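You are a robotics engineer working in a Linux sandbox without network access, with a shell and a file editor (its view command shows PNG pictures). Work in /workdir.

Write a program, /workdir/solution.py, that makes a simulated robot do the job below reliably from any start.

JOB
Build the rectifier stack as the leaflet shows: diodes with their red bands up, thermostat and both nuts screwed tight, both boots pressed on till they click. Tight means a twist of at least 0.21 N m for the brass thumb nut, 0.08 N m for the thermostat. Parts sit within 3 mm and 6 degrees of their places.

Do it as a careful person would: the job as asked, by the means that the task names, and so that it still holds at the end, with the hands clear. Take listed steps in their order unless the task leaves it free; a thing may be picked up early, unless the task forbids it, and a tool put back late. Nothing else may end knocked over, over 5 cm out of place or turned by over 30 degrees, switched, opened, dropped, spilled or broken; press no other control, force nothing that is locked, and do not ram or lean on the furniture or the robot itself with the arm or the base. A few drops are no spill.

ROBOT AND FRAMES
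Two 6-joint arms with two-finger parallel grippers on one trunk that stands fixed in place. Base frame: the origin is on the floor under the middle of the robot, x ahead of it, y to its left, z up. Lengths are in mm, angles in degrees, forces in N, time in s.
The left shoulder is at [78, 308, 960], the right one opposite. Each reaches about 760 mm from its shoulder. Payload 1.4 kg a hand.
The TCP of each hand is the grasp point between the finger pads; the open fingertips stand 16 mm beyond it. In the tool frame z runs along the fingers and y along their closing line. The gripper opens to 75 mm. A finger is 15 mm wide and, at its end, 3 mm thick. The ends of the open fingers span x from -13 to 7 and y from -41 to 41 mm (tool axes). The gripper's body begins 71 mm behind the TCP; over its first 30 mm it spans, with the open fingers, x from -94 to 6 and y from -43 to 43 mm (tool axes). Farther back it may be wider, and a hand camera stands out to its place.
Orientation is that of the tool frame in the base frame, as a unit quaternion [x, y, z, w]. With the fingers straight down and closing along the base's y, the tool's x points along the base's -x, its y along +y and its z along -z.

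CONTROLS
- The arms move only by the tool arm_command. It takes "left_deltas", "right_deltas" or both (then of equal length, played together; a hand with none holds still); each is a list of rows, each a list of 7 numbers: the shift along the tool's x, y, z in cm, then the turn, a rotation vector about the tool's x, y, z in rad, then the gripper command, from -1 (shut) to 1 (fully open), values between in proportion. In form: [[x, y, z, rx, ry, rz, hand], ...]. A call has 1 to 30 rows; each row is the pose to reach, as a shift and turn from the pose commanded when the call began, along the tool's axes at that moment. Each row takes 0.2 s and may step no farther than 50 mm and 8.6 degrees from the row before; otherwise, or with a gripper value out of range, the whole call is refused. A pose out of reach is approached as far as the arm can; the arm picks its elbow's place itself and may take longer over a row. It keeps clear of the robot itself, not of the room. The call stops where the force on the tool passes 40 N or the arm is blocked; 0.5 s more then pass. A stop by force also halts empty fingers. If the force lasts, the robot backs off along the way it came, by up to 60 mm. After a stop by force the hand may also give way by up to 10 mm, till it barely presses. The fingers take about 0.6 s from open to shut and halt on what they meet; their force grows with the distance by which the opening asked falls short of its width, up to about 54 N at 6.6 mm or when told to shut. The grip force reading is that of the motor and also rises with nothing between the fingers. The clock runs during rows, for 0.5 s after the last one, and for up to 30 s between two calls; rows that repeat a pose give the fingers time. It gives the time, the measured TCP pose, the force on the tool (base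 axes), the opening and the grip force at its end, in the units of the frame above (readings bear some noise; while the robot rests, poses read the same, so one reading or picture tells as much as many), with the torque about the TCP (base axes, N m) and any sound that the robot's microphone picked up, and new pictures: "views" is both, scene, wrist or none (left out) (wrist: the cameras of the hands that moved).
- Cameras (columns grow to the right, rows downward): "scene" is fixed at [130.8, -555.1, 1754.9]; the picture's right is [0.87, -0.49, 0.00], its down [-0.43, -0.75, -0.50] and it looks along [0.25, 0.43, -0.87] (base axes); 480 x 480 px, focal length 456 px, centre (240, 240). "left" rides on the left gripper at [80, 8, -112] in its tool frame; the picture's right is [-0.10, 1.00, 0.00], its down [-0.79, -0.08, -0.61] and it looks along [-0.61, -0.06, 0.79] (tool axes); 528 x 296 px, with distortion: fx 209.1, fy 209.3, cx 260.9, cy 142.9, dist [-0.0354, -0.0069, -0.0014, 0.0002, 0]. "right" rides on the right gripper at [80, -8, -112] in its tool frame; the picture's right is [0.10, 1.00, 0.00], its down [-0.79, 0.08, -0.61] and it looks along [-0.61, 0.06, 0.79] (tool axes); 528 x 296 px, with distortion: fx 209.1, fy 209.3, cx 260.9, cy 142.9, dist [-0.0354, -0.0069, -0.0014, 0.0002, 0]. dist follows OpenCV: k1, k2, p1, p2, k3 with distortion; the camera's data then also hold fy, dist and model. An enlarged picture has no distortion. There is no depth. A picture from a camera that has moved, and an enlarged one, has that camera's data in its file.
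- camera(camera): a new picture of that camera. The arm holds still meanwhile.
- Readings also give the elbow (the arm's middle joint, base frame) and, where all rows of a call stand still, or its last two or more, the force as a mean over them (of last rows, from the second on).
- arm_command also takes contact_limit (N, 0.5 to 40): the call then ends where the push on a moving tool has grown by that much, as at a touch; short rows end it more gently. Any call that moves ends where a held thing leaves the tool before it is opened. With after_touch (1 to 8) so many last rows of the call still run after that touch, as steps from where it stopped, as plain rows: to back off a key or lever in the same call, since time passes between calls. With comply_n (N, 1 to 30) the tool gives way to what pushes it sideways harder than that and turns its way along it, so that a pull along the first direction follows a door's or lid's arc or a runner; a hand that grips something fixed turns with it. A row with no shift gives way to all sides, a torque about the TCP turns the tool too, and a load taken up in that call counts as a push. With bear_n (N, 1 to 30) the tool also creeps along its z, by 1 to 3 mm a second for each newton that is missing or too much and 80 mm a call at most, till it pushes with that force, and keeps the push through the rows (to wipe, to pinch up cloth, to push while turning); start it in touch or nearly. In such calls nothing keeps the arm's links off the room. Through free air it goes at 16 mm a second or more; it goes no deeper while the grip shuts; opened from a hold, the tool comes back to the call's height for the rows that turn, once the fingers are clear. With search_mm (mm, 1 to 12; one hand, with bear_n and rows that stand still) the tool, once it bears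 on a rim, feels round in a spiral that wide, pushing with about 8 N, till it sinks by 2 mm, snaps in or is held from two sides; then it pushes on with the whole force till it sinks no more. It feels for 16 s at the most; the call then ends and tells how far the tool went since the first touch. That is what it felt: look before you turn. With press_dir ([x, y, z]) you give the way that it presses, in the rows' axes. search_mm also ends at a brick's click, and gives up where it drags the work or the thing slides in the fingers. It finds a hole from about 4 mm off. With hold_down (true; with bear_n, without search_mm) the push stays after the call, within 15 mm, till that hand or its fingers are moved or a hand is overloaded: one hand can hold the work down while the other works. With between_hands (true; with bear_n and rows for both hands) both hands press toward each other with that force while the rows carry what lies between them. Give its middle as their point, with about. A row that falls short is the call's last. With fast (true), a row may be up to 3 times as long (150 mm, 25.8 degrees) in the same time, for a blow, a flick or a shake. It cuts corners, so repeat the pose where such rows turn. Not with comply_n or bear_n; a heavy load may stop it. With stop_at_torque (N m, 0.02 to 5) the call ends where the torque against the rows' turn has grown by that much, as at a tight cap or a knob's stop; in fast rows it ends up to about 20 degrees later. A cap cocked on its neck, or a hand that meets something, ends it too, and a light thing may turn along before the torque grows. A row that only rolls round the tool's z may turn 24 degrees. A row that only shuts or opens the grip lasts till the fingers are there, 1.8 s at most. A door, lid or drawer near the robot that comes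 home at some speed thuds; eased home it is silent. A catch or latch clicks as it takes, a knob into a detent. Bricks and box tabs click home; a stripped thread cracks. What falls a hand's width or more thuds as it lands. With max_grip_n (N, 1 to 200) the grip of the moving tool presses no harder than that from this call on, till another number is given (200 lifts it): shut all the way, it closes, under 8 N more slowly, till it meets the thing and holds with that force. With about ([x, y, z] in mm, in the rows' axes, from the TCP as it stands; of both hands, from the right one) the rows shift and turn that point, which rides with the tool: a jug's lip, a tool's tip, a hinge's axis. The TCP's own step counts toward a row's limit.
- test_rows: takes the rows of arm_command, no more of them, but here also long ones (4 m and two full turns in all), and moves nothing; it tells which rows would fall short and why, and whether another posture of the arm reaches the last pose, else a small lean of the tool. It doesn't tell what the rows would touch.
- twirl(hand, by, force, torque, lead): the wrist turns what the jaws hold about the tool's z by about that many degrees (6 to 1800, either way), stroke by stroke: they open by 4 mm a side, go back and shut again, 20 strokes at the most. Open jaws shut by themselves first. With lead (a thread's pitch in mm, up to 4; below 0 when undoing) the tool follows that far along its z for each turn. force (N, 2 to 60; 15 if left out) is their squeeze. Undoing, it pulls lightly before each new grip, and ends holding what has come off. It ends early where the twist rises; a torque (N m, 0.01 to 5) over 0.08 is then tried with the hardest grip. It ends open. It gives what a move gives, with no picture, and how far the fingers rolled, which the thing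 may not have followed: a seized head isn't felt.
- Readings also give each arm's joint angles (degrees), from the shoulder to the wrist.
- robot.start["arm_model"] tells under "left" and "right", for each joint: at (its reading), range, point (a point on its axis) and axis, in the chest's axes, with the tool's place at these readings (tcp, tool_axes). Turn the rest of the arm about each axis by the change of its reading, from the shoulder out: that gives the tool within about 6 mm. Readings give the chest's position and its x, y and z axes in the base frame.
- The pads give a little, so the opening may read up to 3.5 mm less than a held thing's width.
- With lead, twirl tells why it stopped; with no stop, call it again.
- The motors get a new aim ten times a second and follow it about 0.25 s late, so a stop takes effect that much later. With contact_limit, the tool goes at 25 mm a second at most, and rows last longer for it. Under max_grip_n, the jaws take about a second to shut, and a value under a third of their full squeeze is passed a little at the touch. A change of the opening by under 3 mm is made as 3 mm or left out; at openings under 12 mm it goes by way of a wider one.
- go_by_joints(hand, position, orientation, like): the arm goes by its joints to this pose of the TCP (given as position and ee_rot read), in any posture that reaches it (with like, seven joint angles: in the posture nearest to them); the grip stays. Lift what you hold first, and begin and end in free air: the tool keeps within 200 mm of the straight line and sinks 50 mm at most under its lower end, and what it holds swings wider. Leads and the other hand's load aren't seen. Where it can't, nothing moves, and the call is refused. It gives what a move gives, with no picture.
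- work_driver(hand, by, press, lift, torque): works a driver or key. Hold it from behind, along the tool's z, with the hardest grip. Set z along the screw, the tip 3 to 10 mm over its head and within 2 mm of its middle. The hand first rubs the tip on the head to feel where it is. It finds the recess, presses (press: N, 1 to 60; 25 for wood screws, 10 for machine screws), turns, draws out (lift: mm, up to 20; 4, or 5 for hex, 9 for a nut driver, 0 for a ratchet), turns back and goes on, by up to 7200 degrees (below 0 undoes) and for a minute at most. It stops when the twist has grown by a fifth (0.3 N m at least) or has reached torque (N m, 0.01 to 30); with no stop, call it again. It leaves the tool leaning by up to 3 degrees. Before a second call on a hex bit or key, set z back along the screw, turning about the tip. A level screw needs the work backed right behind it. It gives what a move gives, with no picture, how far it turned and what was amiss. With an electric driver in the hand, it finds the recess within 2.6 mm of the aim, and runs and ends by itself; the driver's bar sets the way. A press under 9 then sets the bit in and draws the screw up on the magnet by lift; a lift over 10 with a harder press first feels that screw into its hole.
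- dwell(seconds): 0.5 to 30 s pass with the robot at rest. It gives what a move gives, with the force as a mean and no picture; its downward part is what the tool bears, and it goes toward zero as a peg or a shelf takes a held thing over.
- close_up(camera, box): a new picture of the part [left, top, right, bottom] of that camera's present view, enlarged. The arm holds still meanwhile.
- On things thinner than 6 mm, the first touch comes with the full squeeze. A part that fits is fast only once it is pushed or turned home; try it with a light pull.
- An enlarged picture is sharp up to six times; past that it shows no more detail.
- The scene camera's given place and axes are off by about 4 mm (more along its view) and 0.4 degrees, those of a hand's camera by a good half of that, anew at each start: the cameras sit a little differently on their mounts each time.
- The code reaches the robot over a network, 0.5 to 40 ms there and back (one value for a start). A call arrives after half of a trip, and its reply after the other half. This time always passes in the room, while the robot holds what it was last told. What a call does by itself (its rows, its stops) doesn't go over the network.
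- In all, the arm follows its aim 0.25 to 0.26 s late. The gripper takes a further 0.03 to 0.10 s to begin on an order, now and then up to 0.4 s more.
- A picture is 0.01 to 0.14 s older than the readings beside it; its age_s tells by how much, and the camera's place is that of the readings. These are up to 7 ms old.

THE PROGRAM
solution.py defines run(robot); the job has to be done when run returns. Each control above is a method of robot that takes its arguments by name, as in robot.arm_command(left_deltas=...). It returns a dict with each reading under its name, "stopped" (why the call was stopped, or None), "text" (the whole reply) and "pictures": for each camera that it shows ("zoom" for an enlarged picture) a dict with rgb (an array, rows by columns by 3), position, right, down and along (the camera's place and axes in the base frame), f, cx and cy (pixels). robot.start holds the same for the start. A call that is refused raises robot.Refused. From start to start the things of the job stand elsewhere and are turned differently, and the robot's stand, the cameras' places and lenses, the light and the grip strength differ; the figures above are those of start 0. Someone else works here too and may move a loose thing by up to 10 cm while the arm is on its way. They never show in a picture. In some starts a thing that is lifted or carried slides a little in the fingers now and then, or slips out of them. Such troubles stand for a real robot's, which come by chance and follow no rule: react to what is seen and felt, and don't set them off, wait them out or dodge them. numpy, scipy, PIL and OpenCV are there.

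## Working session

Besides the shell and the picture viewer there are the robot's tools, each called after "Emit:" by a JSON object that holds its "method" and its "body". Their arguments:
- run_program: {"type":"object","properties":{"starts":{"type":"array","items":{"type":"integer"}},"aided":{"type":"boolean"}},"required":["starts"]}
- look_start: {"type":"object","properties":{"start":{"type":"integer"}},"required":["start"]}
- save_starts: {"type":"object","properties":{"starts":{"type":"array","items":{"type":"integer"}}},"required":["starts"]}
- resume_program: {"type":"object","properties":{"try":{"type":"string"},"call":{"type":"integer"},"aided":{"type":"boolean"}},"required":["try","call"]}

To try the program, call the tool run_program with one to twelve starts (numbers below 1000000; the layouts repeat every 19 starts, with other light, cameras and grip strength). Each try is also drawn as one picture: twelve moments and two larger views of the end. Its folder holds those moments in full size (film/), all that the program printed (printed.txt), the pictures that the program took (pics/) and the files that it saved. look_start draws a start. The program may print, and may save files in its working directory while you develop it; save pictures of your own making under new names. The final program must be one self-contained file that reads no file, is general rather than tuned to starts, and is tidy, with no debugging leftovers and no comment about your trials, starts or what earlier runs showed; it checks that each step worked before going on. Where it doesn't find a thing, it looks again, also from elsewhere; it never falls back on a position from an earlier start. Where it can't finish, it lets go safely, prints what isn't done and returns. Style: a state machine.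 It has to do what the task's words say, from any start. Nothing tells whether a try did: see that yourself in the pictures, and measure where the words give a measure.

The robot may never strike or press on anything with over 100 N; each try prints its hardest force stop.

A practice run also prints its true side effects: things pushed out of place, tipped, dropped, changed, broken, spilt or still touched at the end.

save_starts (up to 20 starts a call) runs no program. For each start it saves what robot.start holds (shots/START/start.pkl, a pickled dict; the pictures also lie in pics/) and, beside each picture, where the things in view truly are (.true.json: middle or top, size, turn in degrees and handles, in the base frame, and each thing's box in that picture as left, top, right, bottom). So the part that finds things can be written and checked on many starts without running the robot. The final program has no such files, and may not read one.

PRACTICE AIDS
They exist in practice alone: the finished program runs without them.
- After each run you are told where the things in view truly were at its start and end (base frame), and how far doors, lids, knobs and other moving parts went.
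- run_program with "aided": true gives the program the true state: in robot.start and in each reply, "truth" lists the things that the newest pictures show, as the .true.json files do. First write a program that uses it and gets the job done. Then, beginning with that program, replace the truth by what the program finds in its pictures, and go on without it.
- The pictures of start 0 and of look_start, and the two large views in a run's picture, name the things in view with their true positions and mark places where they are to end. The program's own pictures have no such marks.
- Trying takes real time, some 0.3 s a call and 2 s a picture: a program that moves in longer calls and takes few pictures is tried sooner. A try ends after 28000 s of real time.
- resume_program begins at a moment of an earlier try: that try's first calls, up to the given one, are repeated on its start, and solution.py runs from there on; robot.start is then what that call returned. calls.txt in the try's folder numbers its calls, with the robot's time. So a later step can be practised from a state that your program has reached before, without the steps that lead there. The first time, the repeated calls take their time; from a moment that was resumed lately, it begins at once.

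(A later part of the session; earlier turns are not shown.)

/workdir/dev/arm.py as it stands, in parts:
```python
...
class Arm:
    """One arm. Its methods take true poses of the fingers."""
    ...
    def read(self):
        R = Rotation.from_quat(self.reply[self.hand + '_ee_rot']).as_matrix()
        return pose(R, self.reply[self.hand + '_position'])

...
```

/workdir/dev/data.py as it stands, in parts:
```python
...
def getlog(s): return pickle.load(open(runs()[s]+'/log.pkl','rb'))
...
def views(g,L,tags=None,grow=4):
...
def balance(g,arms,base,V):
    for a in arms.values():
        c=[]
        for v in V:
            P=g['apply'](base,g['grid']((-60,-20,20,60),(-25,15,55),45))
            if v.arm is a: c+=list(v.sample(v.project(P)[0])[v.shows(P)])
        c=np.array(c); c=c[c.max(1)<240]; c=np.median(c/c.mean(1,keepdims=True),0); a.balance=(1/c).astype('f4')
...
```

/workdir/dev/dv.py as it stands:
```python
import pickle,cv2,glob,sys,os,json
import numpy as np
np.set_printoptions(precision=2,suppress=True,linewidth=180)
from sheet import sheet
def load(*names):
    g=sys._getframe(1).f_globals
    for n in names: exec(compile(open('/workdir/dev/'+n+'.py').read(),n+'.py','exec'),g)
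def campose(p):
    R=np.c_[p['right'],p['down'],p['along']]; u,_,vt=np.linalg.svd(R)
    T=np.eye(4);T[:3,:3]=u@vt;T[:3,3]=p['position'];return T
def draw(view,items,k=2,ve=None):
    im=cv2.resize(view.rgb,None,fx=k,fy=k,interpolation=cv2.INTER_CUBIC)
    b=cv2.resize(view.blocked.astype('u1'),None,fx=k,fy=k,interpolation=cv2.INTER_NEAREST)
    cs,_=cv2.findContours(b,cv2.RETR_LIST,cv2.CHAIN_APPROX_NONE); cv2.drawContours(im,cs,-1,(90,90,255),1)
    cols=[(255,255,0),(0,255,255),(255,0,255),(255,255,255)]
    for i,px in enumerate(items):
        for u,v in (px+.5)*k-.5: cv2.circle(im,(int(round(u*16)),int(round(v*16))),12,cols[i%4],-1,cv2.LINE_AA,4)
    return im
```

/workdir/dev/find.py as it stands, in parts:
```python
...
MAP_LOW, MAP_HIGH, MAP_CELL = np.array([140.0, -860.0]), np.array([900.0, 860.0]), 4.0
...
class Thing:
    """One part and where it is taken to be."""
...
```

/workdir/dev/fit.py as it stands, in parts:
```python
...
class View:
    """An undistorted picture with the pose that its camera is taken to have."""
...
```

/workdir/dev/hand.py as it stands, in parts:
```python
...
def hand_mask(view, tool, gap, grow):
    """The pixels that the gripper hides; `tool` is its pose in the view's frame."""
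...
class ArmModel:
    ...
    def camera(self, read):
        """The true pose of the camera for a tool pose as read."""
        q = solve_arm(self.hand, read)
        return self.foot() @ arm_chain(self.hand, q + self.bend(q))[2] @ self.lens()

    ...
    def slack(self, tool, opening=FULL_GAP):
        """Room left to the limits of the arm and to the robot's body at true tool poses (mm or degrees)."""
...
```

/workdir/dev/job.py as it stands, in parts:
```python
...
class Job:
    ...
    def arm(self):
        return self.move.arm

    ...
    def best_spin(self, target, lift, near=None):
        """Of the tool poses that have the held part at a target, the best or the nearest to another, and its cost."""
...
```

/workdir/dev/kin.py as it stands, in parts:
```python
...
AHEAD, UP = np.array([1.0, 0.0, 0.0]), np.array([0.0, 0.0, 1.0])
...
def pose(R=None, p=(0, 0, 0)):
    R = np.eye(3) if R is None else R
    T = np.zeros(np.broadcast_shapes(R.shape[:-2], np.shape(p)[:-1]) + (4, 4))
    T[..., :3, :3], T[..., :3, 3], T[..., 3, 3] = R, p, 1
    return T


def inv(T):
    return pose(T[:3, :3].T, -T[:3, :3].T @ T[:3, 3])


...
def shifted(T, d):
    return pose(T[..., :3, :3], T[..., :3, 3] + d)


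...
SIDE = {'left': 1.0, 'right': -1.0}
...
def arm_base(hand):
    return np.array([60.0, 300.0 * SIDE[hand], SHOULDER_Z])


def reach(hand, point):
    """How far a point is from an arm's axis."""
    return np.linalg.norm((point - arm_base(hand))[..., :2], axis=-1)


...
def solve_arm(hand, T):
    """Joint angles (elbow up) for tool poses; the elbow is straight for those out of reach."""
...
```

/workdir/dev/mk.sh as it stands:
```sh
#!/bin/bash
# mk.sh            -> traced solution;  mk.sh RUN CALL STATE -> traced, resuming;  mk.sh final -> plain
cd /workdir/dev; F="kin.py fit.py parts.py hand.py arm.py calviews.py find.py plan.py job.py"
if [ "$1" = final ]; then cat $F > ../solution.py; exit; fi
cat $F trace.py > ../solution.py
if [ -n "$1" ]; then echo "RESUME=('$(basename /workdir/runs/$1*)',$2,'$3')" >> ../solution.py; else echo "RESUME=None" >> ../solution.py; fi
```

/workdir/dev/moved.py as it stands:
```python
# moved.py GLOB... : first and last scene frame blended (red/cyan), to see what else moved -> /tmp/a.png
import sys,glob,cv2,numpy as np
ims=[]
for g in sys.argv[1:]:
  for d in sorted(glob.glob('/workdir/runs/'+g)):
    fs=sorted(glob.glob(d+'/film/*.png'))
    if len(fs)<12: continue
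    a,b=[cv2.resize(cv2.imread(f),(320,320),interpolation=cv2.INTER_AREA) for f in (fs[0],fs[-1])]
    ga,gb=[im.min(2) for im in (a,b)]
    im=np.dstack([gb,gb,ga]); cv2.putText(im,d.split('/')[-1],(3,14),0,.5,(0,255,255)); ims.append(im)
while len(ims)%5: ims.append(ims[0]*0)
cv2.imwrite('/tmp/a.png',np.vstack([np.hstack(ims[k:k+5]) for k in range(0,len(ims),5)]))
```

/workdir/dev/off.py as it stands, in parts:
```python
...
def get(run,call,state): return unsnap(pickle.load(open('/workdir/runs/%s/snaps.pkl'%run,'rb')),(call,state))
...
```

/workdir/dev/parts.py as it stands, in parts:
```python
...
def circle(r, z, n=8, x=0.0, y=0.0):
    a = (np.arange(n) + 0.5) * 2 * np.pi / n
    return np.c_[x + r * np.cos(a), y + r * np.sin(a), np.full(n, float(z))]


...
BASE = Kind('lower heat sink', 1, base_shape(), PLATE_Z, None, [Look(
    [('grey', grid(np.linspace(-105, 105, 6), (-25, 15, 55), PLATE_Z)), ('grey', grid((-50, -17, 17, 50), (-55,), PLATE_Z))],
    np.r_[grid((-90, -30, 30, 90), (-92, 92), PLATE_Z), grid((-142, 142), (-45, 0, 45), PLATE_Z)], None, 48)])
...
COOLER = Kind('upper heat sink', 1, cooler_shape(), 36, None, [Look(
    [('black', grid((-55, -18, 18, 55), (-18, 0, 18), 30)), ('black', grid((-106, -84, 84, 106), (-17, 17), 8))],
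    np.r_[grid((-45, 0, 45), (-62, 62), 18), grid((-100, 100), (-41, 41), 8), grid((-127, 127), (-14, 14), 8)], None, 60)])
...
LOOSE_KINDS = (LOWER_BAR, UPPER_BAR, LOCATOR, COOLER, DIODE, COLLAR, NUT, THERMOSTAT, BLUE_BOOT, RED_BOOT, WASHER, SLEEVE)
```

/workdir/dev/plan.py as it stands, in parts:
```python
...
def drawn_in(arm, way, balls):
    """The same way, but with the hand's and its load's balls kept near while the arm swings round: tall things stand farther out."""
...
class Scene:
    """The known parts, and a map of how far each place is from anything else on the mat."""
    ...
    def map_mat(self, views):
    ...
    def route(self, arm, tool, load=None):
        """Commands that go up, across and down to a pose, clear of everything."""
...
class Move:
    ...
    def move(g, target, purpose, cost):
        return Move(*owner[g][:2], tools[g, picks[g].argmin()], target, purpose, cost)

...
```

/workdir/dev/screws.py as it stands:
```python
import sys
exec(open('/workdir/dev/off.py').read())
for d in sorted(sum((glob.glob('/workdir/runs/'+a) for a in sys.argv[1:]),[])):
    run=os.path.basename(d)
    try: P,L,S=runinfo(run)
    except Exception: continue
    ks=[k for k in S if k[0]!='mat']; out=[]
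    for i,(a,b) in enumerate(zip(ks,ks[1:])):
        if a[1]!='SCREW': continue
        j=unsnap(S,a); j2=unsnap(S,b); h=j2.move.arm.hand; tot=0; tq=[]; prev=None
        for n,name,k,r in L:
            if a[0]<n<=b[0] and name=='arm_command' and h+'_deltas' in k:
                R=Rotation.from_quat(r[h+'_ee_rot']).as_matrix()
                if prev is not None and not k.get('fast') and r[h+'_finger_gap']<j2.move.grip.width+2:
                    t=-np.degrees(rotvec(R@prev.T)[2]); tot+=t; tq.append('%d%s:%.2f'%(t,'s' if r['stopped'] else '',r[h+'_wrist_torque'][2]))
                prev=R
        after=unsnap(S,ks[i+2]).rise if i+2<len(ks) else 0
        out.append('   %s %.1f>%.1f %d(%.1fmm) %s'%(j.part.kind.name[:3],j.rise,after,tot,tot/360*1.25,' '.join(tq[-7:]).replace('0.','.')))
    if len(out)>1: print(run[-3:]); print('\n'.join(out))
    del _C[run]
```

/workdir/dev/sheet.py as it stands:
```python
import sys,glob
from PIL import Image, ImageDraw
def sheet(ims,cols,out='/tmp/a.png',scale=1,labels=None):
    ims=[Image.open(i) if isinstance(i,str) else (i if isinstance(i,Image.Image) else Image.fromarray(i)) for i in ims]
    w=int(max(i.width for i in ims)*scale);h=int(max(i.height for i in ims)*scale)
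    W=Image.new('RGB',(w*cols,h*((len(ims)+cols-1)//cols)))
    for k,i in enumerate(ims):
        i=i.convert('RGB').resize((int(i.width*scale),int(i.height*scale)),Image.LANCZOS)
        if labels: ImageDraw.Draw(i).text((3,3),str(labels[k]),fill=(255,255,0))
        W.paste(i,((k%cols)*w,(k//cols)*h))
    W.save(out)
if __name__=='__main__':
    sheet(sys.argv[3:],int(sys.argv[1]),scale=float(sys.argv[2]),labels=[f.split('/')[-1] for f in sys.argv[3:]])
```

```bash
cd /workdir/dev; cat > t_mat.py <<'E'
from data import *
load('kin','fit','parts','hand','arm','find','plan')
S=pickle.load(open('states.pkl','rb')); K={k.name:k for k in LOOSE_KINDS+(BASE,)}
def view_of(a,shot,grow):
    u,_,vt=np.linalg.svd(np.c_[shot['right'],shot['down'],shot['along']]); read=pose(u@vt,shot['position'])@inv(a.model.mount)
    v=View(shot,a.model.camera(read)); v.read,v.arm=read,a; v.blocked=hand_mask(v,v.T@a.model.fingers,a.gap,grow); return v
Arm.view_of=view_of
ims=[]
for s in range(19):
    arms,base,V=views(globals(),getlog(s)); balance(globals(),arms,base,V); V=[v for v in V if v.tag!='finger']
    sc=Scene(); sc.things=[Thing(K[n],T) for n,T in S[s]['things']]; sc.map_mat(V); m=sc.open_mat
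    im=cv2.cvtColor(np.clip(m*4+60*(m>0),0,255).astype('u1'),cv2.COLOR_GRAY2BGR)
    im[(m==0)&(S[s]['mat']>0)]=(160,60,0)
    f=lambda p:tuple(int(v) for v in (np.array(p[:2])-MAP_LOW)/MAP_CELL)
    for t in sc.things: cv2.circle(im,f(t.middle),3,(0,0,255),-1)
    for h in SIDE: cv2.circle(im,f(arm_base(h)),int(590/4),(0,200,0),1)
    ims.append(im[::-1]); S[s]['mat2']=m
for s in range(19): S[s]['mat']=S[s].pop('mat2')
pickle.dump(S,open('states.pkl','wb'))
ims.append(ims[0]*0)
cv2.imwrite('/tmp/a.png',np.vstack([np.hstack(ims[:10]),np.hstack(ims[10:])]))
E
python3 t_mat.py; cat > /tmp/a5.py <<'E'
exec(open('/workdir/dev/off.py').read())
np.set_printoptions(precision=0,suppress=True,linewidth=150)
run='043_start151'
job=get(run,483,'SET_DOWN'); arm=job.arm
tool,c=job.best_spin(job.move.target,30)
for T in job.scene.route(arm,shifted(tool,30*UP),job.part)[::3]:
    t=arm.model.tool(T); c=Thing(COOLER,t@arm.hold).corners
    print(t[:3,3],'outer %.0f'%reach(arm.hand,c).max(),'low %.0f'%c[:,2].min(),np.degrees(solve_arm(arm.hand,T)),arm.model.slack(t[None],arm.gap))
E
python3 /tmp/a5.py
```

```text
[653. 433. 802.] outer 699 low 765 [ -9.  69.  40.  43. 116.  60.] [13.]
[625. 427. 812.] outer 670 low 775 [ -9.  59.  59.  35. 116.  61.] [44.]
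[555. 411. 812.] outer 599 low 775 [ -8.  42.  90.  21. 116.  61.] [57.]
[536. 389. 819.] outer 591 low 777 [ -9.  37.  97.  18. 106.  45.] [65.]
[528. 369. 830.] outer 590 low 785 [-9. 33. 99. 16. 95. 27.] [70.]
[529. 334. 823.] outer 590 low 779 [ -7.  33. 102.  13.  87.  15.] [73.]
[529. 271. 834.] outer 590 low 791 [  1.  32. 101.  14.  86.  13.] [73.]
[524. 225. 869.] outer 590 low 827 [ 6. 29. 98. 21. 85. 11.] [67.]
[509. 160. 888.] outer 590 low 846 [14. 27. 96. 24. 83.  9.] [63.]
[482.  94. 895.] outer 589 low 854 [23. 26. 95. 26. 82.  7.] [62.]
[447.  32. 889.] outer 590 low 849 [31. 27. 96. 24. 80.  5.] [64.]
[405. -21. 895.] outer 590 low 857 [39. 27. 95. 25. 79.  3.] [63.]
[352. -69. 892.] outer 589 low 854 [47. 26. 96. 24. 77.  0.] [64.]
[ 294. -107.  877.] outer 589 low 841 [56. 27. 98. 21. 76. -2.] [67.]
[ 235. -135.  858.] outer 590 low 823 [ 63.  29. 100.  17.  75.  -4.] [24.]
[ 253. -187.  830.] outer 645 low 795 [64. 42. 85. 18. 75. -3.] [22.]
[ 277. -246.  815.] outer 707 low 780 [65. 59. 58. 29. 75. -3.] [43.]
[ 280. -255.  795.] outer 717 low 760 [65. 63. 54. 28. 75. -3.] [41.]
```

View /tmp/a.png

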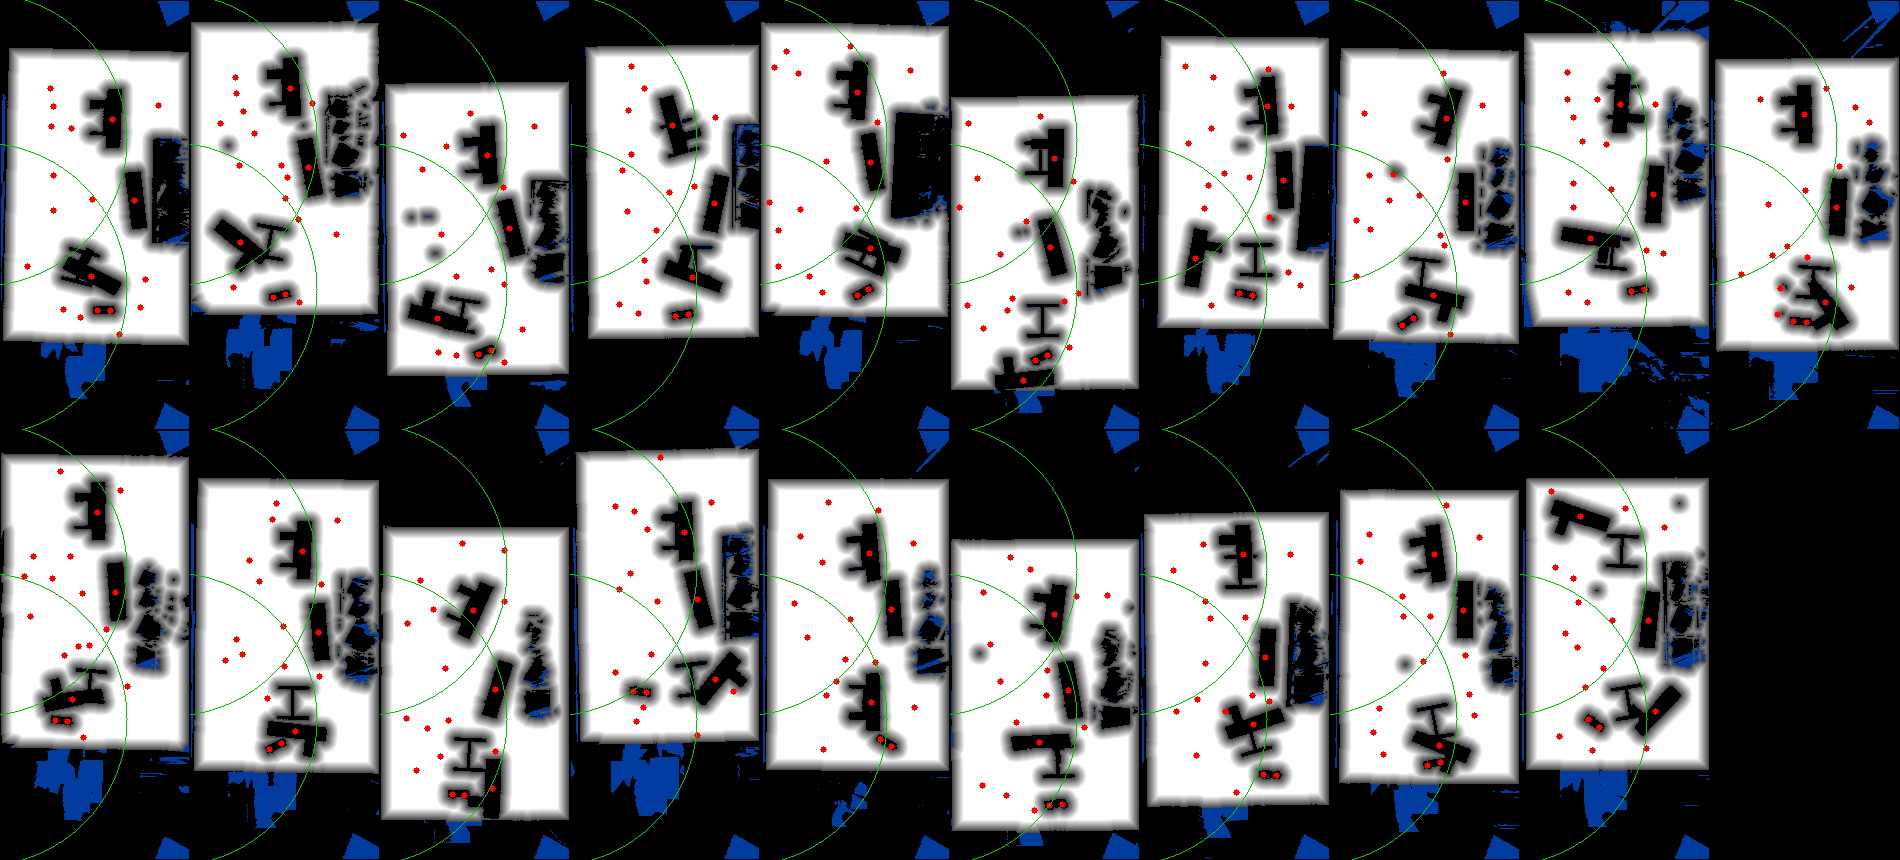

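```bash
cd /workdir/dev; ./mk.sh
```

```text
(no output)
```

Emit:
{"method": "run_program", "body": {"starts": [142,134,136,143,148,150]}}

```text
start 142: the simulator could not run this start; take another

start 134: the program ran to its end; ended at 1718 s after 789 calls; force stops 0; side effects: none; picture: runs/044_start134/film.png
truly, at the start (base frame, mm): lower heat sink middle [347.0, 195.0, 785.0], turned 175.0 degrees; lower bus bar middle [520.0, 504.0, 752.0], turned -87.0 degrees; upper bus bar middle [331.0, -137.0, 748.0], turned -38.0 degrees; diode locator middle [625.0, 187.0, 745.0], turned -79.0 degrees; disc diode middle [364.0, 412.0, 740.0], turned 164.0 degrees; disc diode middle [272.0, 367.0, 740.0], turned 179.0 degrees; disc diode middle [408.0, 324.0, 740.0], turned 15.0 degrees; upper heat sink middle [639.0, 446.0, 748.0], turned -90.0 degrees; stud sleeve middle [516.0, 195.0, 748.0], turned 16.0 degrees; insulating collar middle [535.0, 150.0, 734.0], turned -128.0 degrees; thrust washer middle [481.0, -330.0, 743.0], turned -79.0 degrees; stud sleeve middle [733.0, -80.0, 748.0], turned 69.0 degrees; insulating collar middle [584.0, -17.0, 734.0], turned 176.0 degrees; thrust washer middle [532.0, -320.0, 743.0], turned -79.0 degrees; blue terminal boot middle [336.0, 486.0, 739.0], turned -162.0 degrees; red terminal boot middle [332.0, 549.0, 739.0], turned 108.0 degrees
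truly, at the end (base frame, mm): lower heat sink middle [340.0, 119.0, 785.0], turned 146.0 degrees; lower bus bar middle [359.0, 146.0, 785.0], turned 145.0 degrees; upper bus bar middle [359.0, 146.0, 809.0], turned 146.0 degrees; diode locator middle [339.0, 118.0, 782.0], turned -34.0 degrees; disc diode middle [295.0, 148.0, 789.0], turned 130.0 degrees; disc diode middle [384.0, 88.0, 789.0], turned 39.0 degrees; disc diode middle [340.0, 119.0, 789.0], turned -5.0 degrees; upper heat sink middle [340.0, 118.0, 821.0], turned -34.0 degrees; stud sleeve middle [420.0, 64.0, 793.0], turned -1.0 degrees; insulating collar middle [420.0, 64.0, 817.0], turned -152.0 degrees; thrust washer middle [420.0, 64.0, 822.0], turned -71.0 degrees; insulating collar middle [259.0, 174.0, 816.0], turned -86.0 degrees; thrust washer middle [259.0, 174.0, 822.0], turned 97.0 degrees; blue terminal boot middle [431.0, 151.0, 791.0], turned 116.0 degrees; red terminal boot middle [338.0, 214.0, 814.0], turned 84.0 degrees; brass thumb nut middle [420.0, 65.0, 831.0], turned -126.0 degrees
The rectifier stack is built.

start 136: the simulator could not run this start; take another

start 143: the simulator could not run this start; take another

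start 148: the simulator could not run this start; take another

start 150: the program ran to its end; ended at 1808 s after 817 calls; force stops 0; side effects: none; picture: runs/044_start150/film.png
truly, at the start (base frame, mm): lower heat sink middle [500.0, -61.0, 785.0], turned 102.0 degrees; lower bus bar middle [510.0, 361.0, 752.0], turned -82.0 degrees; upper bus bar middle [553.0, -431.0, 748.0], turned -21.0 degrees; diode locator middle [661.0, 142.0, 745.0], turned -90.0 degrees; disc diode middle [591.0, 562.0, 740.0], turned 82.0 degrees; disc diode middle [416.0, 197.0, 740.0], turned -57.0 degrees; disc diode middle [527.0, 119.0, 740.0], turned -98.0 degrees; upper heat sink middle [721.0, 435.0, 748.0], turned -58.0 degrees; stud sleeve middle [299.0, -346.0, 748.0], turned 21.0 degrees; insulating collar middle [703.0, -276.0, 734.0], turned -104.0 degrees; thrust washer middle [516.0, -476.0, 744.0], turned -79.0 degrees; stud sleeve middle [419.0, 117.0, 748.0], turned 33.0 degrees; insulating collar middle [681.0, -195.0, 734.0], turned -179.0 degrees; thrust washer middle [567.0, -466.0, 743.0], turned -79.0 degrees; blue terminal boot middle [283.0, 443.0, 739.0], turned -69.0 degrees; red terminal boot middle [247.0, 332.0, 739.0], turned 89.0 degrees
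truly, at the end (base frame, mm): lower heat sink middle [351.0, -29.0, 785.0], turned 43.0 degrees; lower bus bar middle [374.0, -53.0, 785.0], turned 43.0 degrees; upper bus bar middle [374.0, -53.0, 809.0], turned 43.0 degrees; diode locator middle [350.0, -29.0, 782.0], turned 43.0 degrees; disc diode middle [311.0, -65.0, 789.0], turned -14.0 degrees; disc diode middle [350.0, -29.0, 789.0], turned -130.0 degrees; upper heat sink middle [352.0, -29.0, 821.0], turned 43.0 degrees; insulating collar middle [421.0, 38.0, 816.0], turned 25.0 degrees; thrust washer middle [279.0, -95.0, 822.0], turned 37.0 degrees; stud sleeve middle [280.0, -95.0, 793.0], turned -36.0 degrees; insulating collar middle [279.0, -94.0, 817.0], turned -138.0 degrees; thrust washer middle [421.0, 38.0, 822.0], turned 22.0 degrees; blue terminal boot middle [364.0, -124.0, 791.0], turned -66.0 degrees; red terminal boot middle [446.0, -47.0, 814.0], turned -78.0 degrees; brass thumb nut middle [421.0, 38.0, 830.0], turned -75.0 degrees; brass thumb nut middle [280.0, -95.0, 831.0], turned -128.0 degrees
The rectifier stack is built.
```

```bash
cd /workdir/dev; for d in ../runs/044*; do echo $d $(stat -c '%y' $d/solution.py | cut -c12-19) $(stat -c '%y' $d/trace.txt | cut -c12-19) $(ls $d/pics | wc -l) $(tail -n2 $d/trace.txt | cut -c1-100); done; ls -la ../runs/044_start142/.link; python3 screws.py '044_*'; ./sum.sh '044*' | cut -c1-300; ps aux --sort=-rss | head -5 | cut -c1-200; cat /sys/fs/cgroup/memory.max /sys/fs/cgroup/memory.peak /sys/fs/cgroup/memory.events 2>/dev/null
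```

```text
../runs/044_start134 10:13:09 10:47:53 480 . anchor 788 was [1.0 -2.5 0.09] now [0.00 -0.20 0.20] END 789 cpu 254.3
../runs/044_start136 10:12:45 10:14:07 86 ~ 95 measure_fingers 0.70/0.71 n279 d [-0.18 1.6 -0.78] r [-0.03 -0.00 0.10] 96 SURVEY
../runs/044_start142 10:12:47 10:14:03 86 ~ 94 measure_fingers 0.64/0.66 n280 d [0.86 -0.02 -2.5] r [-0.08 -0.05 -0.33] 95 SURVEY
../runs/044_start143 10:12:45 10:14:03 86 ~ 95 measure_fingers 0.63/0.66 n276 d [2.8 3.7 -3.1] r [0.07 -0.04 0.14] 96 SURVEY
../runs/044_start148 10:12:48 10:14:04 86 ~ 92 measure_fingers 0.33/0.34 n266 d [-2.1 -0.04 0.49] r [-0.03 0.01 -0.04] 93 SURVEY
../runs/044_start150 10:13:09 10:49:23 468 . anchor 815 was [0.30 -0.36 -1.5] now [0.10 -0.10 0.50] END 817 cpu 254.2
total 776
drwxr-xr-x 2 agent agent 4096 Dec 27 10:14 .
drwxr-xr-x 4 agent agent 4096 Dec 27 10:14 ..
-rw-r--r-- 1 agent agent 2987 Jan  1  1970 answer0
-rw-r--r-- 1 agent agent 1627 Jan  1  1970 answer1
-rw-r--r-- 1 agent agent 1639 Jan  1  1970 answer10
-rw-r--r-- 1 agent agent  166 Jan  1  1970 answer11
-rw-r--r-- 1 agent agent 1633 Jan  1  1970 answer12
-rw-r--r-- 1 agent agent  166 Jan  1  1970 answer13
-rw-r--r-- 1 agent agent 1639 Jan  1  1970 answer14
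-rw-r--r-- 1 agent agent  166 Jan  1  1970 answer15
-rw-r--r-- 1 agent agent 1631 Jan  1  1970 answer16
-rw-r--r-- 1 agent agent  166 Jan  1  1970 answer17
-rw-r--r-- 1 agent agent 1639 Jan  1  1970 answer18
-rw-r--r-- 1 agent agent  166 Jan  1  1970 answer19
-rw-r--r-- 1 agent agent 1659 Jan  1  1970 answer2
-rw-r--r-- 1 agent agent 1641 Jan  1  1970 answer20
-rw-r--r-- 1 agent agent  166 Jan  1  1970 answer21
-rw-r--r-- 1 agent agent 1635 Jan  1  1970 answer22
-rw-r--r-- 1 agent agent 1509 Jan  1  1970 answer23
-rw-r--r-- 1 agent agent 1641 Jan  1  1970 answer24
-rw-r--r-- 1 agent agent  166 Jan  1  1970 answer25
-rw-r--r-- 1 agent agent 1637 Jan  1  1970 answer26
-rw-r--r-- 1 agent agent  166 Jan  1  1970 answer27
-rw-r--r-- 1 agent agent 1641 Jan  1  1970 answer28
-rw-r--r-- 1 agent agent  166 Jan  1  1970 answer29
-rw-r--r-- 1 agent agent 1503 Jan  1  1970 answer3
-rw-r--r-- 1 agent agent 1647 Jan  1  1970 answer30
-rw-r--r-- 1 agent agent  166 Jan  1  1970 answer31
-rw-r--r-- 1 agent agent 1643 Jan  1  1970 answer32
-rw-r--r-- 1 agent agent  166 Jan  1  1970 answer33
-rw-r--r-- 1 agent agent 1643 Jan  1  1970 answer34
-rw-r--r-- 1 agent agent  166 Jan  1  1970 answer35
-rw-r--r-- 1 agent agent 1633 Jan  1  1970 answer36
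-rw-r--r-- 1 agent agent  166 Jan  1  1970 answer37
-rw-r--r-- 1 agent agent 1643 Jan  1  1970 answer38
-rw-r--r-- 1 agent agent  166 Jan  1  1970 answer39
-rw-r--r-- 1 agent agent 1639 Jan  1  1970 answer4
-rw-r--r-- 1 agent agent 1641 Jan  1  1970 answer40
-rw-r--r-- 1 agent agent  166 Jan  1  1970 answer41
-rw-r--r-- 1 agent agent 1643 Jan  1  1970 answer42
-rw-r--r-- 1 agent agent 1503 Jan  1  1970 answer43
-rw-r--r-- 1 agent agent 1637 Jan  1  1970 answer44
-rw-r--r-- 1 agent agent  166 Jan  1  1970 answer45
-rw-r--r-- 1 agent agent 1639 Jan  1  1970 answer46
-rw-r--r-- 1 agent agent  166 Jan  1  1970 answer47
-rw-r--r-- 1 agent agent 1637 Jan  1  1970 answer48
-rw-r--r-- 1 agent agent  166 Jan  1  1970 answer49
-rw-r--r-- 1 agent agent  166 Jan  1  1970 answer5
-rw-r--r-- 1 agent agent 1643 Jan  1  1970 answer50
-rw-r--r-- 1 agent agent 1635 Jan  1  1970 answer51
-rw-r--r-- 1 agent agent  166 Jan  1  1970 answer52
-rw-r--r-- 1 agent agent 1639 Jan  1  1970 answer53
-rw-r--r-- 1 agent agent  166 Jan  1  1970 answer54
-rw-r--r-- 1 agent agent 1639 Jan  1  1970 answer55
-rw-r--r-- 1 agent agent  166 Jan  1  1970 answer56
-rw-r--r-- 1 agent agent 1637 Jan  1  1970 answer57
-rw-r--r-- 1 agent agent  166 Jan  1  1970 answer58
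-rw-r--r-- 1 agent agent 1637 Jan  1  1970 answer59
-rw-r--r-- 1 agent agent 1635 Jan  1  1970 answer6
-rw-r--r-- 1 agent agent  166 Jan  1  1970 answer60
-rw-r--r-- 1 agent agent 1645 Jan  1  1970 answer61
-rw-r--r-- 1 agent agent  166 Jan  1  1970 answer62
-rw-r--r-- 1 agent agent 1645 Jan  1  1970 answer63
-rw-r--r-- 1 agent agent 1809 Jan  1  1970 answer64
-rw-r--r-- 1 agent agent  166 Jan  1  1970 answer65
-rw-r--r-- 1 agent agent 1797 Jan  1  1970 answer66
-rw-r--r-- 1 agent agent  166 Jan  1  1970 answer67
-rw-r--r-- 1 agent agent 1635 Jan  1  1970 answer68
-rw-r--r-- 1 agent agent 1507 Jan  1  1970 answer69
-rw-r--r-- 1 agent agent  166 Jan  1  1970 answer7
-rw-r--r-- 1 agent agent 1647 Jan  1  1970 answer70
-rw-r--r-- 1 agent agent 1631 Jan  1  1970 answer71
-rw-r--r-- 1 agent agent  166 Jan  1  1970 answer72
-rw-r--r-- 1 agent agent 1641 Jan  1  1970 answer73
-rw-r--r-- 1 agent agent 1637 Jan  1  1970 answer74
-rw-r--r-- 1 agent agent  166 Jan  1  1970 answer75
-rw-r--r-- 1 agent agent 1631 Jan  1  1970 answer76
-rw-r--r-- 1 agent agent  166 Jan  1  1970 answer77
-rw-r--r-- 1 agent agent 1647 Jan  1  1970 answer78
-rw-r--r-- 1 agent agent  166 Jan  1  1970 answer79
-rw-r--r-- 1 agent agent 1635 Jan  1  1970 answer8
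-rw-r--r-- 1 agent agent 1641 Jan  1  1970 answer80
-rw-r--r-- 1 agent agent  166 Jan  1  1970 answer81
-rw-r--r-- 1 agent agent 1627 Jan  1  1970 answer82
-rw-r--r-- 1 agent agent  166 Jan  1  1970 answer83
-rw-r--r-- 1 agent agent 1629 Jan  1  1970 answer84
-rw-r--r-- 1 agent agent  166 Jan  1  1970 answer85
-rw-r--r-- 1 agent agent 1639 Jan  1  1970 answer86
-rw-r--r-- 1 agent agent  166 Jan  1  1970 answer87
-rw-r--r-- 1 agent agent 1643 Jan  1  1970 answer88
-rw-r--r-- 1 agent agent  166 Jan  1  1970 answer89
-rw-r--r-- 1 agent agent  166 Jan  1  1970 answer9
-rw-r--r-- 1 agent agent 1639 Jan  1  1970 answer90
-rw-r--r-- 1 agent agent 1807 Jan  1  1970 answer91
-rw-r--r-- 1 agent agent  166 Jan  1  1970 answer92
-rw-r--r-- 1 agent agent 1807 Jan  1  1970 answer93
-rw-r--r-- 1 agent agent  166 Jan  1  1970 answer94
-rw-r--r-- 1 agent agent 1639 Jan  1  1970 answer95
-rw-r--r-- 1 agent agent 1941 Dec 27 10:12 call1
-rw-r--r-- 1 agent agent 1172 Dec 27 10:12 call10
-rw-r--r-- 1 agent agent  152 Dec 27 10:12 call11
-rw-r--r-- 1 agent agent 1153 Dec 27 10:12 call12
-rw-r--r-- 1 agent agent  152 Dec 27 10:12 call13
-rw-r--r-- 1 agent agent 1175 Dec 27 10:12 call14
-rw-r--r-- 1 agent agent  152 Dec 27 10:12 call15
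-rw-r--r-- 1 agent agent 1166 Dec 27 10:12 call16
-rw-r--r-- 1 agent agent  152 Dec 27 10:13 call17
-rw-r--r-- 1 agent agent 1166 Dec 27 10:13 call18
-rw-r--r-- 1 agent agent  152 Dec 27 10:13 call19
-rw-r--r-- 1 agent agent 2217 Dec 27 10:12 call2
-rw-r--r-- 1 agent agent 1172 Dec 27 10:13 call20
-rw-r--r-- 1 agent agent  152 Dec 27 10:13 call21
-rw-r--r-- 1 agent agent 1388 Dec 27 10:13 call22
-rw-r--r-- 1 agent agent  255 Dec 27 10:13 call23
-rw-r--r-- 1 agent agent 1021 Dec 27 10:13 call24
-rw-r--r-- 1 agent agent  153 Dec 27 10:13 call25
-rw-r--r-- 1 agent agent 1184 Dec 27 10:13 call26
-rw-r--r-- 1 agent agent  153 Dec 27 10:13 call27
-rw-r--r-- 1 agent agent 1179 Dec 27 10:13 call28
-rw-r--r-- 1 agent agent  153 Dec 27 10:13 call29
-rw-r--r-- 1 agent agent  236 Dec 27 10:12 call3
-rw-r--r-- 1 agent agent 1190 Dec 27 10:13 call30
-rw-r--r-- 1 agent agent  153 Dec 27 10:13 call31
-rw-r--r-- 1 agent agent 1168 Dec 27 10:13 call32
-rw-r--r-- 1 agent agent  153 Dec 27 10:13 call33
-rw-r--r-- 1 agent agent 1166 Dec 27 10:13 call34
-rw-r--r-- 1 agent agent  153 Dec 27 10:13 call35
-rw-r--r-- 1 agent agent 1158 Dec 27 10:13 call36
-rw-r--r-- 1 agent agent  153 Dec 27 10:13 call37
-rw-r--r-- 1 agent agent 1158 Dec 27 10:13 call38
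-rw-r--r-- 1 agent agent  153 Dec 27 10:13 call39
-rw-r--r-- 1 agent agent 1023 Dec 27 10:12 call4
-rw-r--r-- 1 agent agent 1165 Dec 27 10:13 call40
-rw-r--r-- 1 agent agent  153 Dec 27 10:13 call41
-rw-r--r-- 1 agent agent 1385 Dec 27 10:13 call42
-rw-r--r-- 1 agent agent  255 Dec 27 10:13 call43
-rw-r--r-- 1 agent agent 2542 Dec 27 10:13 call44
-rw-r--r-- 1 agent agent  134 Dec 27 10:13 call45
-rw-r--r-- 1 agent agent 2864 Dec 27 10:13 call46
-rw-r--r-- 1 agent agent  137 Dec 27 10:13 call47
-rw-r--r-- 1 agent agent 1255 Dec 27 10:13 call48
-rw-r--r-- 1 agent agent  135 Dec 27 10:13 call49
-rw-r--r-- 1 agent agent  152 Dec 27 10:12 call5
-rw-r--r-- 1 agent agent 3373 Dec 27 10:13 call50
-rw-r--r-- 1 agent agent  341 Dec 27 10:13 call51
-rw-r--r-- 1 agent agent  135 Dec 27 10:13 call52
-rw-r--r-- 1 agent agent 1648 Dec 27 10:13 call53
-rw-r--r-- 1 agent agent  136 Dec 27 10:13 call54
-rw-r--r-- 1 agent agent 1372 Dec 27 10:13 call55
-rw-r--r-- 1 agent agent  151 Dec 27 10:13 call56
-rw-r--r-- 1 agent agent 1496 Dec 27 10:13 call57
-rw-r--r-- 1 agent agent  136 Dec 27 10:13 call58
-rw-r--r-- 1 agent agent 1420 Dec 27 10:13 call59
-rw-r--r-- 1 agent agent 1173 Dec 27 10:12 call6
-rw-r--r-- 1 agent agent  135 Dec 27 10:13 call60
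-rw-r--r-- 1 agent agent 1391 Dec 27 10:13 call61
-rw-r--r-- 1 agent agent  136 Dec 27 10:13 call62
-rw-r--r-- 1 agent agent 1771 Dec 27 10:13 call63
-rw-r--r-- 1 agent agent  221 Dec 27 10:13 call64
-rw-r--r-- 1 agent agent  149 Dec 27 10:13 call65
-rw-r--r-- 1 agent agent  224 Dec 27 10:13 call66
-rw-r--r-- 1 agent agent  149 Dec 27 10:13 call67
-rw-r--r-- 1 agent agent 2122 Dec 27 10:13 call68
-rw-r--r-- 1 agent agent  257 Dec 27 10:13 call69
-rw-r--r-- 1 agent agent  152 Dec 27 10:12 call7
-rw-r--r-- 1 agent agent 3407 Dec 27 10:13 call70
-rw-r--r-- 1 agent agent 1257 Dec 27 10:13 call71
-rw-r--r-- 1 agent agent  136 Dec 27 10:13 call72
-rw-r--r-- 1 agent agent 3364 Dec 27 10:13 call73
-rw-r--r-- 1 agent agent  481 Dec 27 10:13 call74
-rw-r--r-- 1 agent agent  138 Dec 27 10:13 call75
-rw-r--r-- 1 agent agent 1630 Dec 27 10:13 call76
-rw-r--r-- 1 agent agent  138 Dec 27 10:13 call77
-rw-r--r-- 1 agent agent 3141 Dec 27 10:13 call78
-rw-r--r-- 1 agent agent  137 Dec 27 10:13 call79
-rw-r--r-- 1 agent agent 1177 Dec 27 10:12 call8
-rw-r--r-- 1 agent agent 2559 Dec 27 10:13 call80
-rw-r--r-- 1 agent agent  137 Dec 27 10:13 call81
-rw-r--r-- 1 agent agent 2409 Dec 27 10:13 call82
-rw-r--r-- 1 agent agent  137 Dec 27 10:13 call83
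-rw-r--r-- 1 agent agent 2033 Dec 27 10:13 call84
-rw-r--r-- 1 agent agent  136 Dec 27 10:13 call85
-rw-r--r-- 1 agent agent 2710 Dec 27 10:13 call86
-rw-r--r-- 1 agent agent  136 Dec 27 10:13 call87
-rw-r--r-- 1 agent agent 1645 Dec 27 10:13 call88
-rw-r--r-- 1 agent agent  138 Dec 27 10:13 call89
-rw-r--r-- 1 agent agent  152 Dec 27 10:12 call9
-rw-r--r-- 1 agent agent 3203 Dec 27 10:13 call90
-rw-r--r-- 1 agent agent  222 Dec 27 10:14 call91
-rw-r--r-- 1 agent agent  149 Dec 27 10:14 call92
-rw-r--r-- 1 agent agent  225 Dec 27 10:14 call93
-rw-r--r-- 1 agent agent  149 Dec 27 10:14 call94
-rw-r--r-- 1 agent agent 2130 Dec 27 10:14 call95
-rw-r--r-- 1 agent agent    5 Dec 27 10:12 pid
-rw-r--r-- 1 agent agent    0 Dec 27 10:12 up
134
   the 2.1>-0.3 1099(3.8mm) 149:.05 149:.05 149:.05 27s:-.10 11:.20 3s:-.07 11:.30
   nut 7.2>0.4 2065(7.2mm) 149:.06 149:.08 149:.07 149:-.01 149:.04 149:.06 123:.05
   nut 7.0>-1.0 2290(8.0mm) 149:.02 149:.05 148:.27 16s:-.04 11:.32 11s:-.17 11:.44
   nut 0.0>-0.7 145(0.5mm) 92s:-.09 11:.22 4s:-.08 11:.26 14s:-.12 10:.45
150
   the 2.5>-0.4 1101(3.8mm) 149:.03 149:.04 148:.04 30s:-.11 11:.24 2s:-.11 11:.23
   nut 7.6>0.1 2064(7.2mm) 149:.04 149:.09 149:.08 149:.10 149:.06 149:.08 122:.07
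   nut 6.9>-0.8 2288(7.9mm) 149:.10 149:.06 148:.17 18s:-.08 11:.29 7s:-.21 10:.36
   nut 0.0>0.0 132(0.5mm) 104s:-.08 11:.29 5s:-.08 11:.39
== 044_start134
  169 thermostat: 98SURVE 98TOW 109rel
  234 sleeve: 192rel taps2
  360 locator: 266INSPx !the lower heat sink is not where it was 275RECOV 282SURVE
  453 upper bar: 411rel
  492 upper heat sink: 453rel
  512 collar: taps2
  534 collar: taps2
  555 washer: CHECK0.30 82 [-1.0 -0.38 -0.12] 0.33 5.9 taps2
  584 washer: 563GRASx taps2
  758 blue boot: CHECK0.63 144 [-4.1 -0.13 1.4] -0.58 1.5 NOT CHECK0.78 152 [-0.67 0.53 0.05] -3.7 0.08
  786 red boot: CHECK0.83 128 [-0.86 0.44 0.43] -4.0 0.24
   red boot: !the lower heat sink is not where it was
  END 789 cpu 254.3
== 044_start136
== 044_start142
== 044_start143
== 044_start148
== 044_start150
  176 thermostat: 94TOW 105TOW 115rel 117INSPx 117rel
  302 locator: 257rel
  438 upper heat sink: 380dra 395rel
  474 collar: 438rel taps2
  512 collar: 474rel taps2
  555 washer: 522GRASx 530SEARC taps2
  597 washer: 563GRASx 571SEARC taps2
  784 blue boot: 731rel 735INSPx 735rel CHECK0.89 136 [0.95 -0.43 0.06] -3.4 0.97
  814 red boot: CHECK0.85 134 [0.61 0.21 -0.29] -3.3 0.65
  END 817 cpu 254.2
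USER       PID %CPU %MEM    VSZ   RSS TTY      STAT START   TIME COMMAND
root         1  0.6  0.3  68048 15172 ?        S<Ll Dec26   4:10 /process_api --firecracker-init --addr 0.0.0.0:2024 --max-ws-buffer-size 32768 --block-local-connections --log-vsock-port 5002 --contro
agent     2727  0.0  0.1   7112  4236 ?        R    10:50   0:00 ps aux --sort=-rss
agent     2729  0.0  0.0   7696  3352 ?        S    10:50   0:00 cut -c1-200
```

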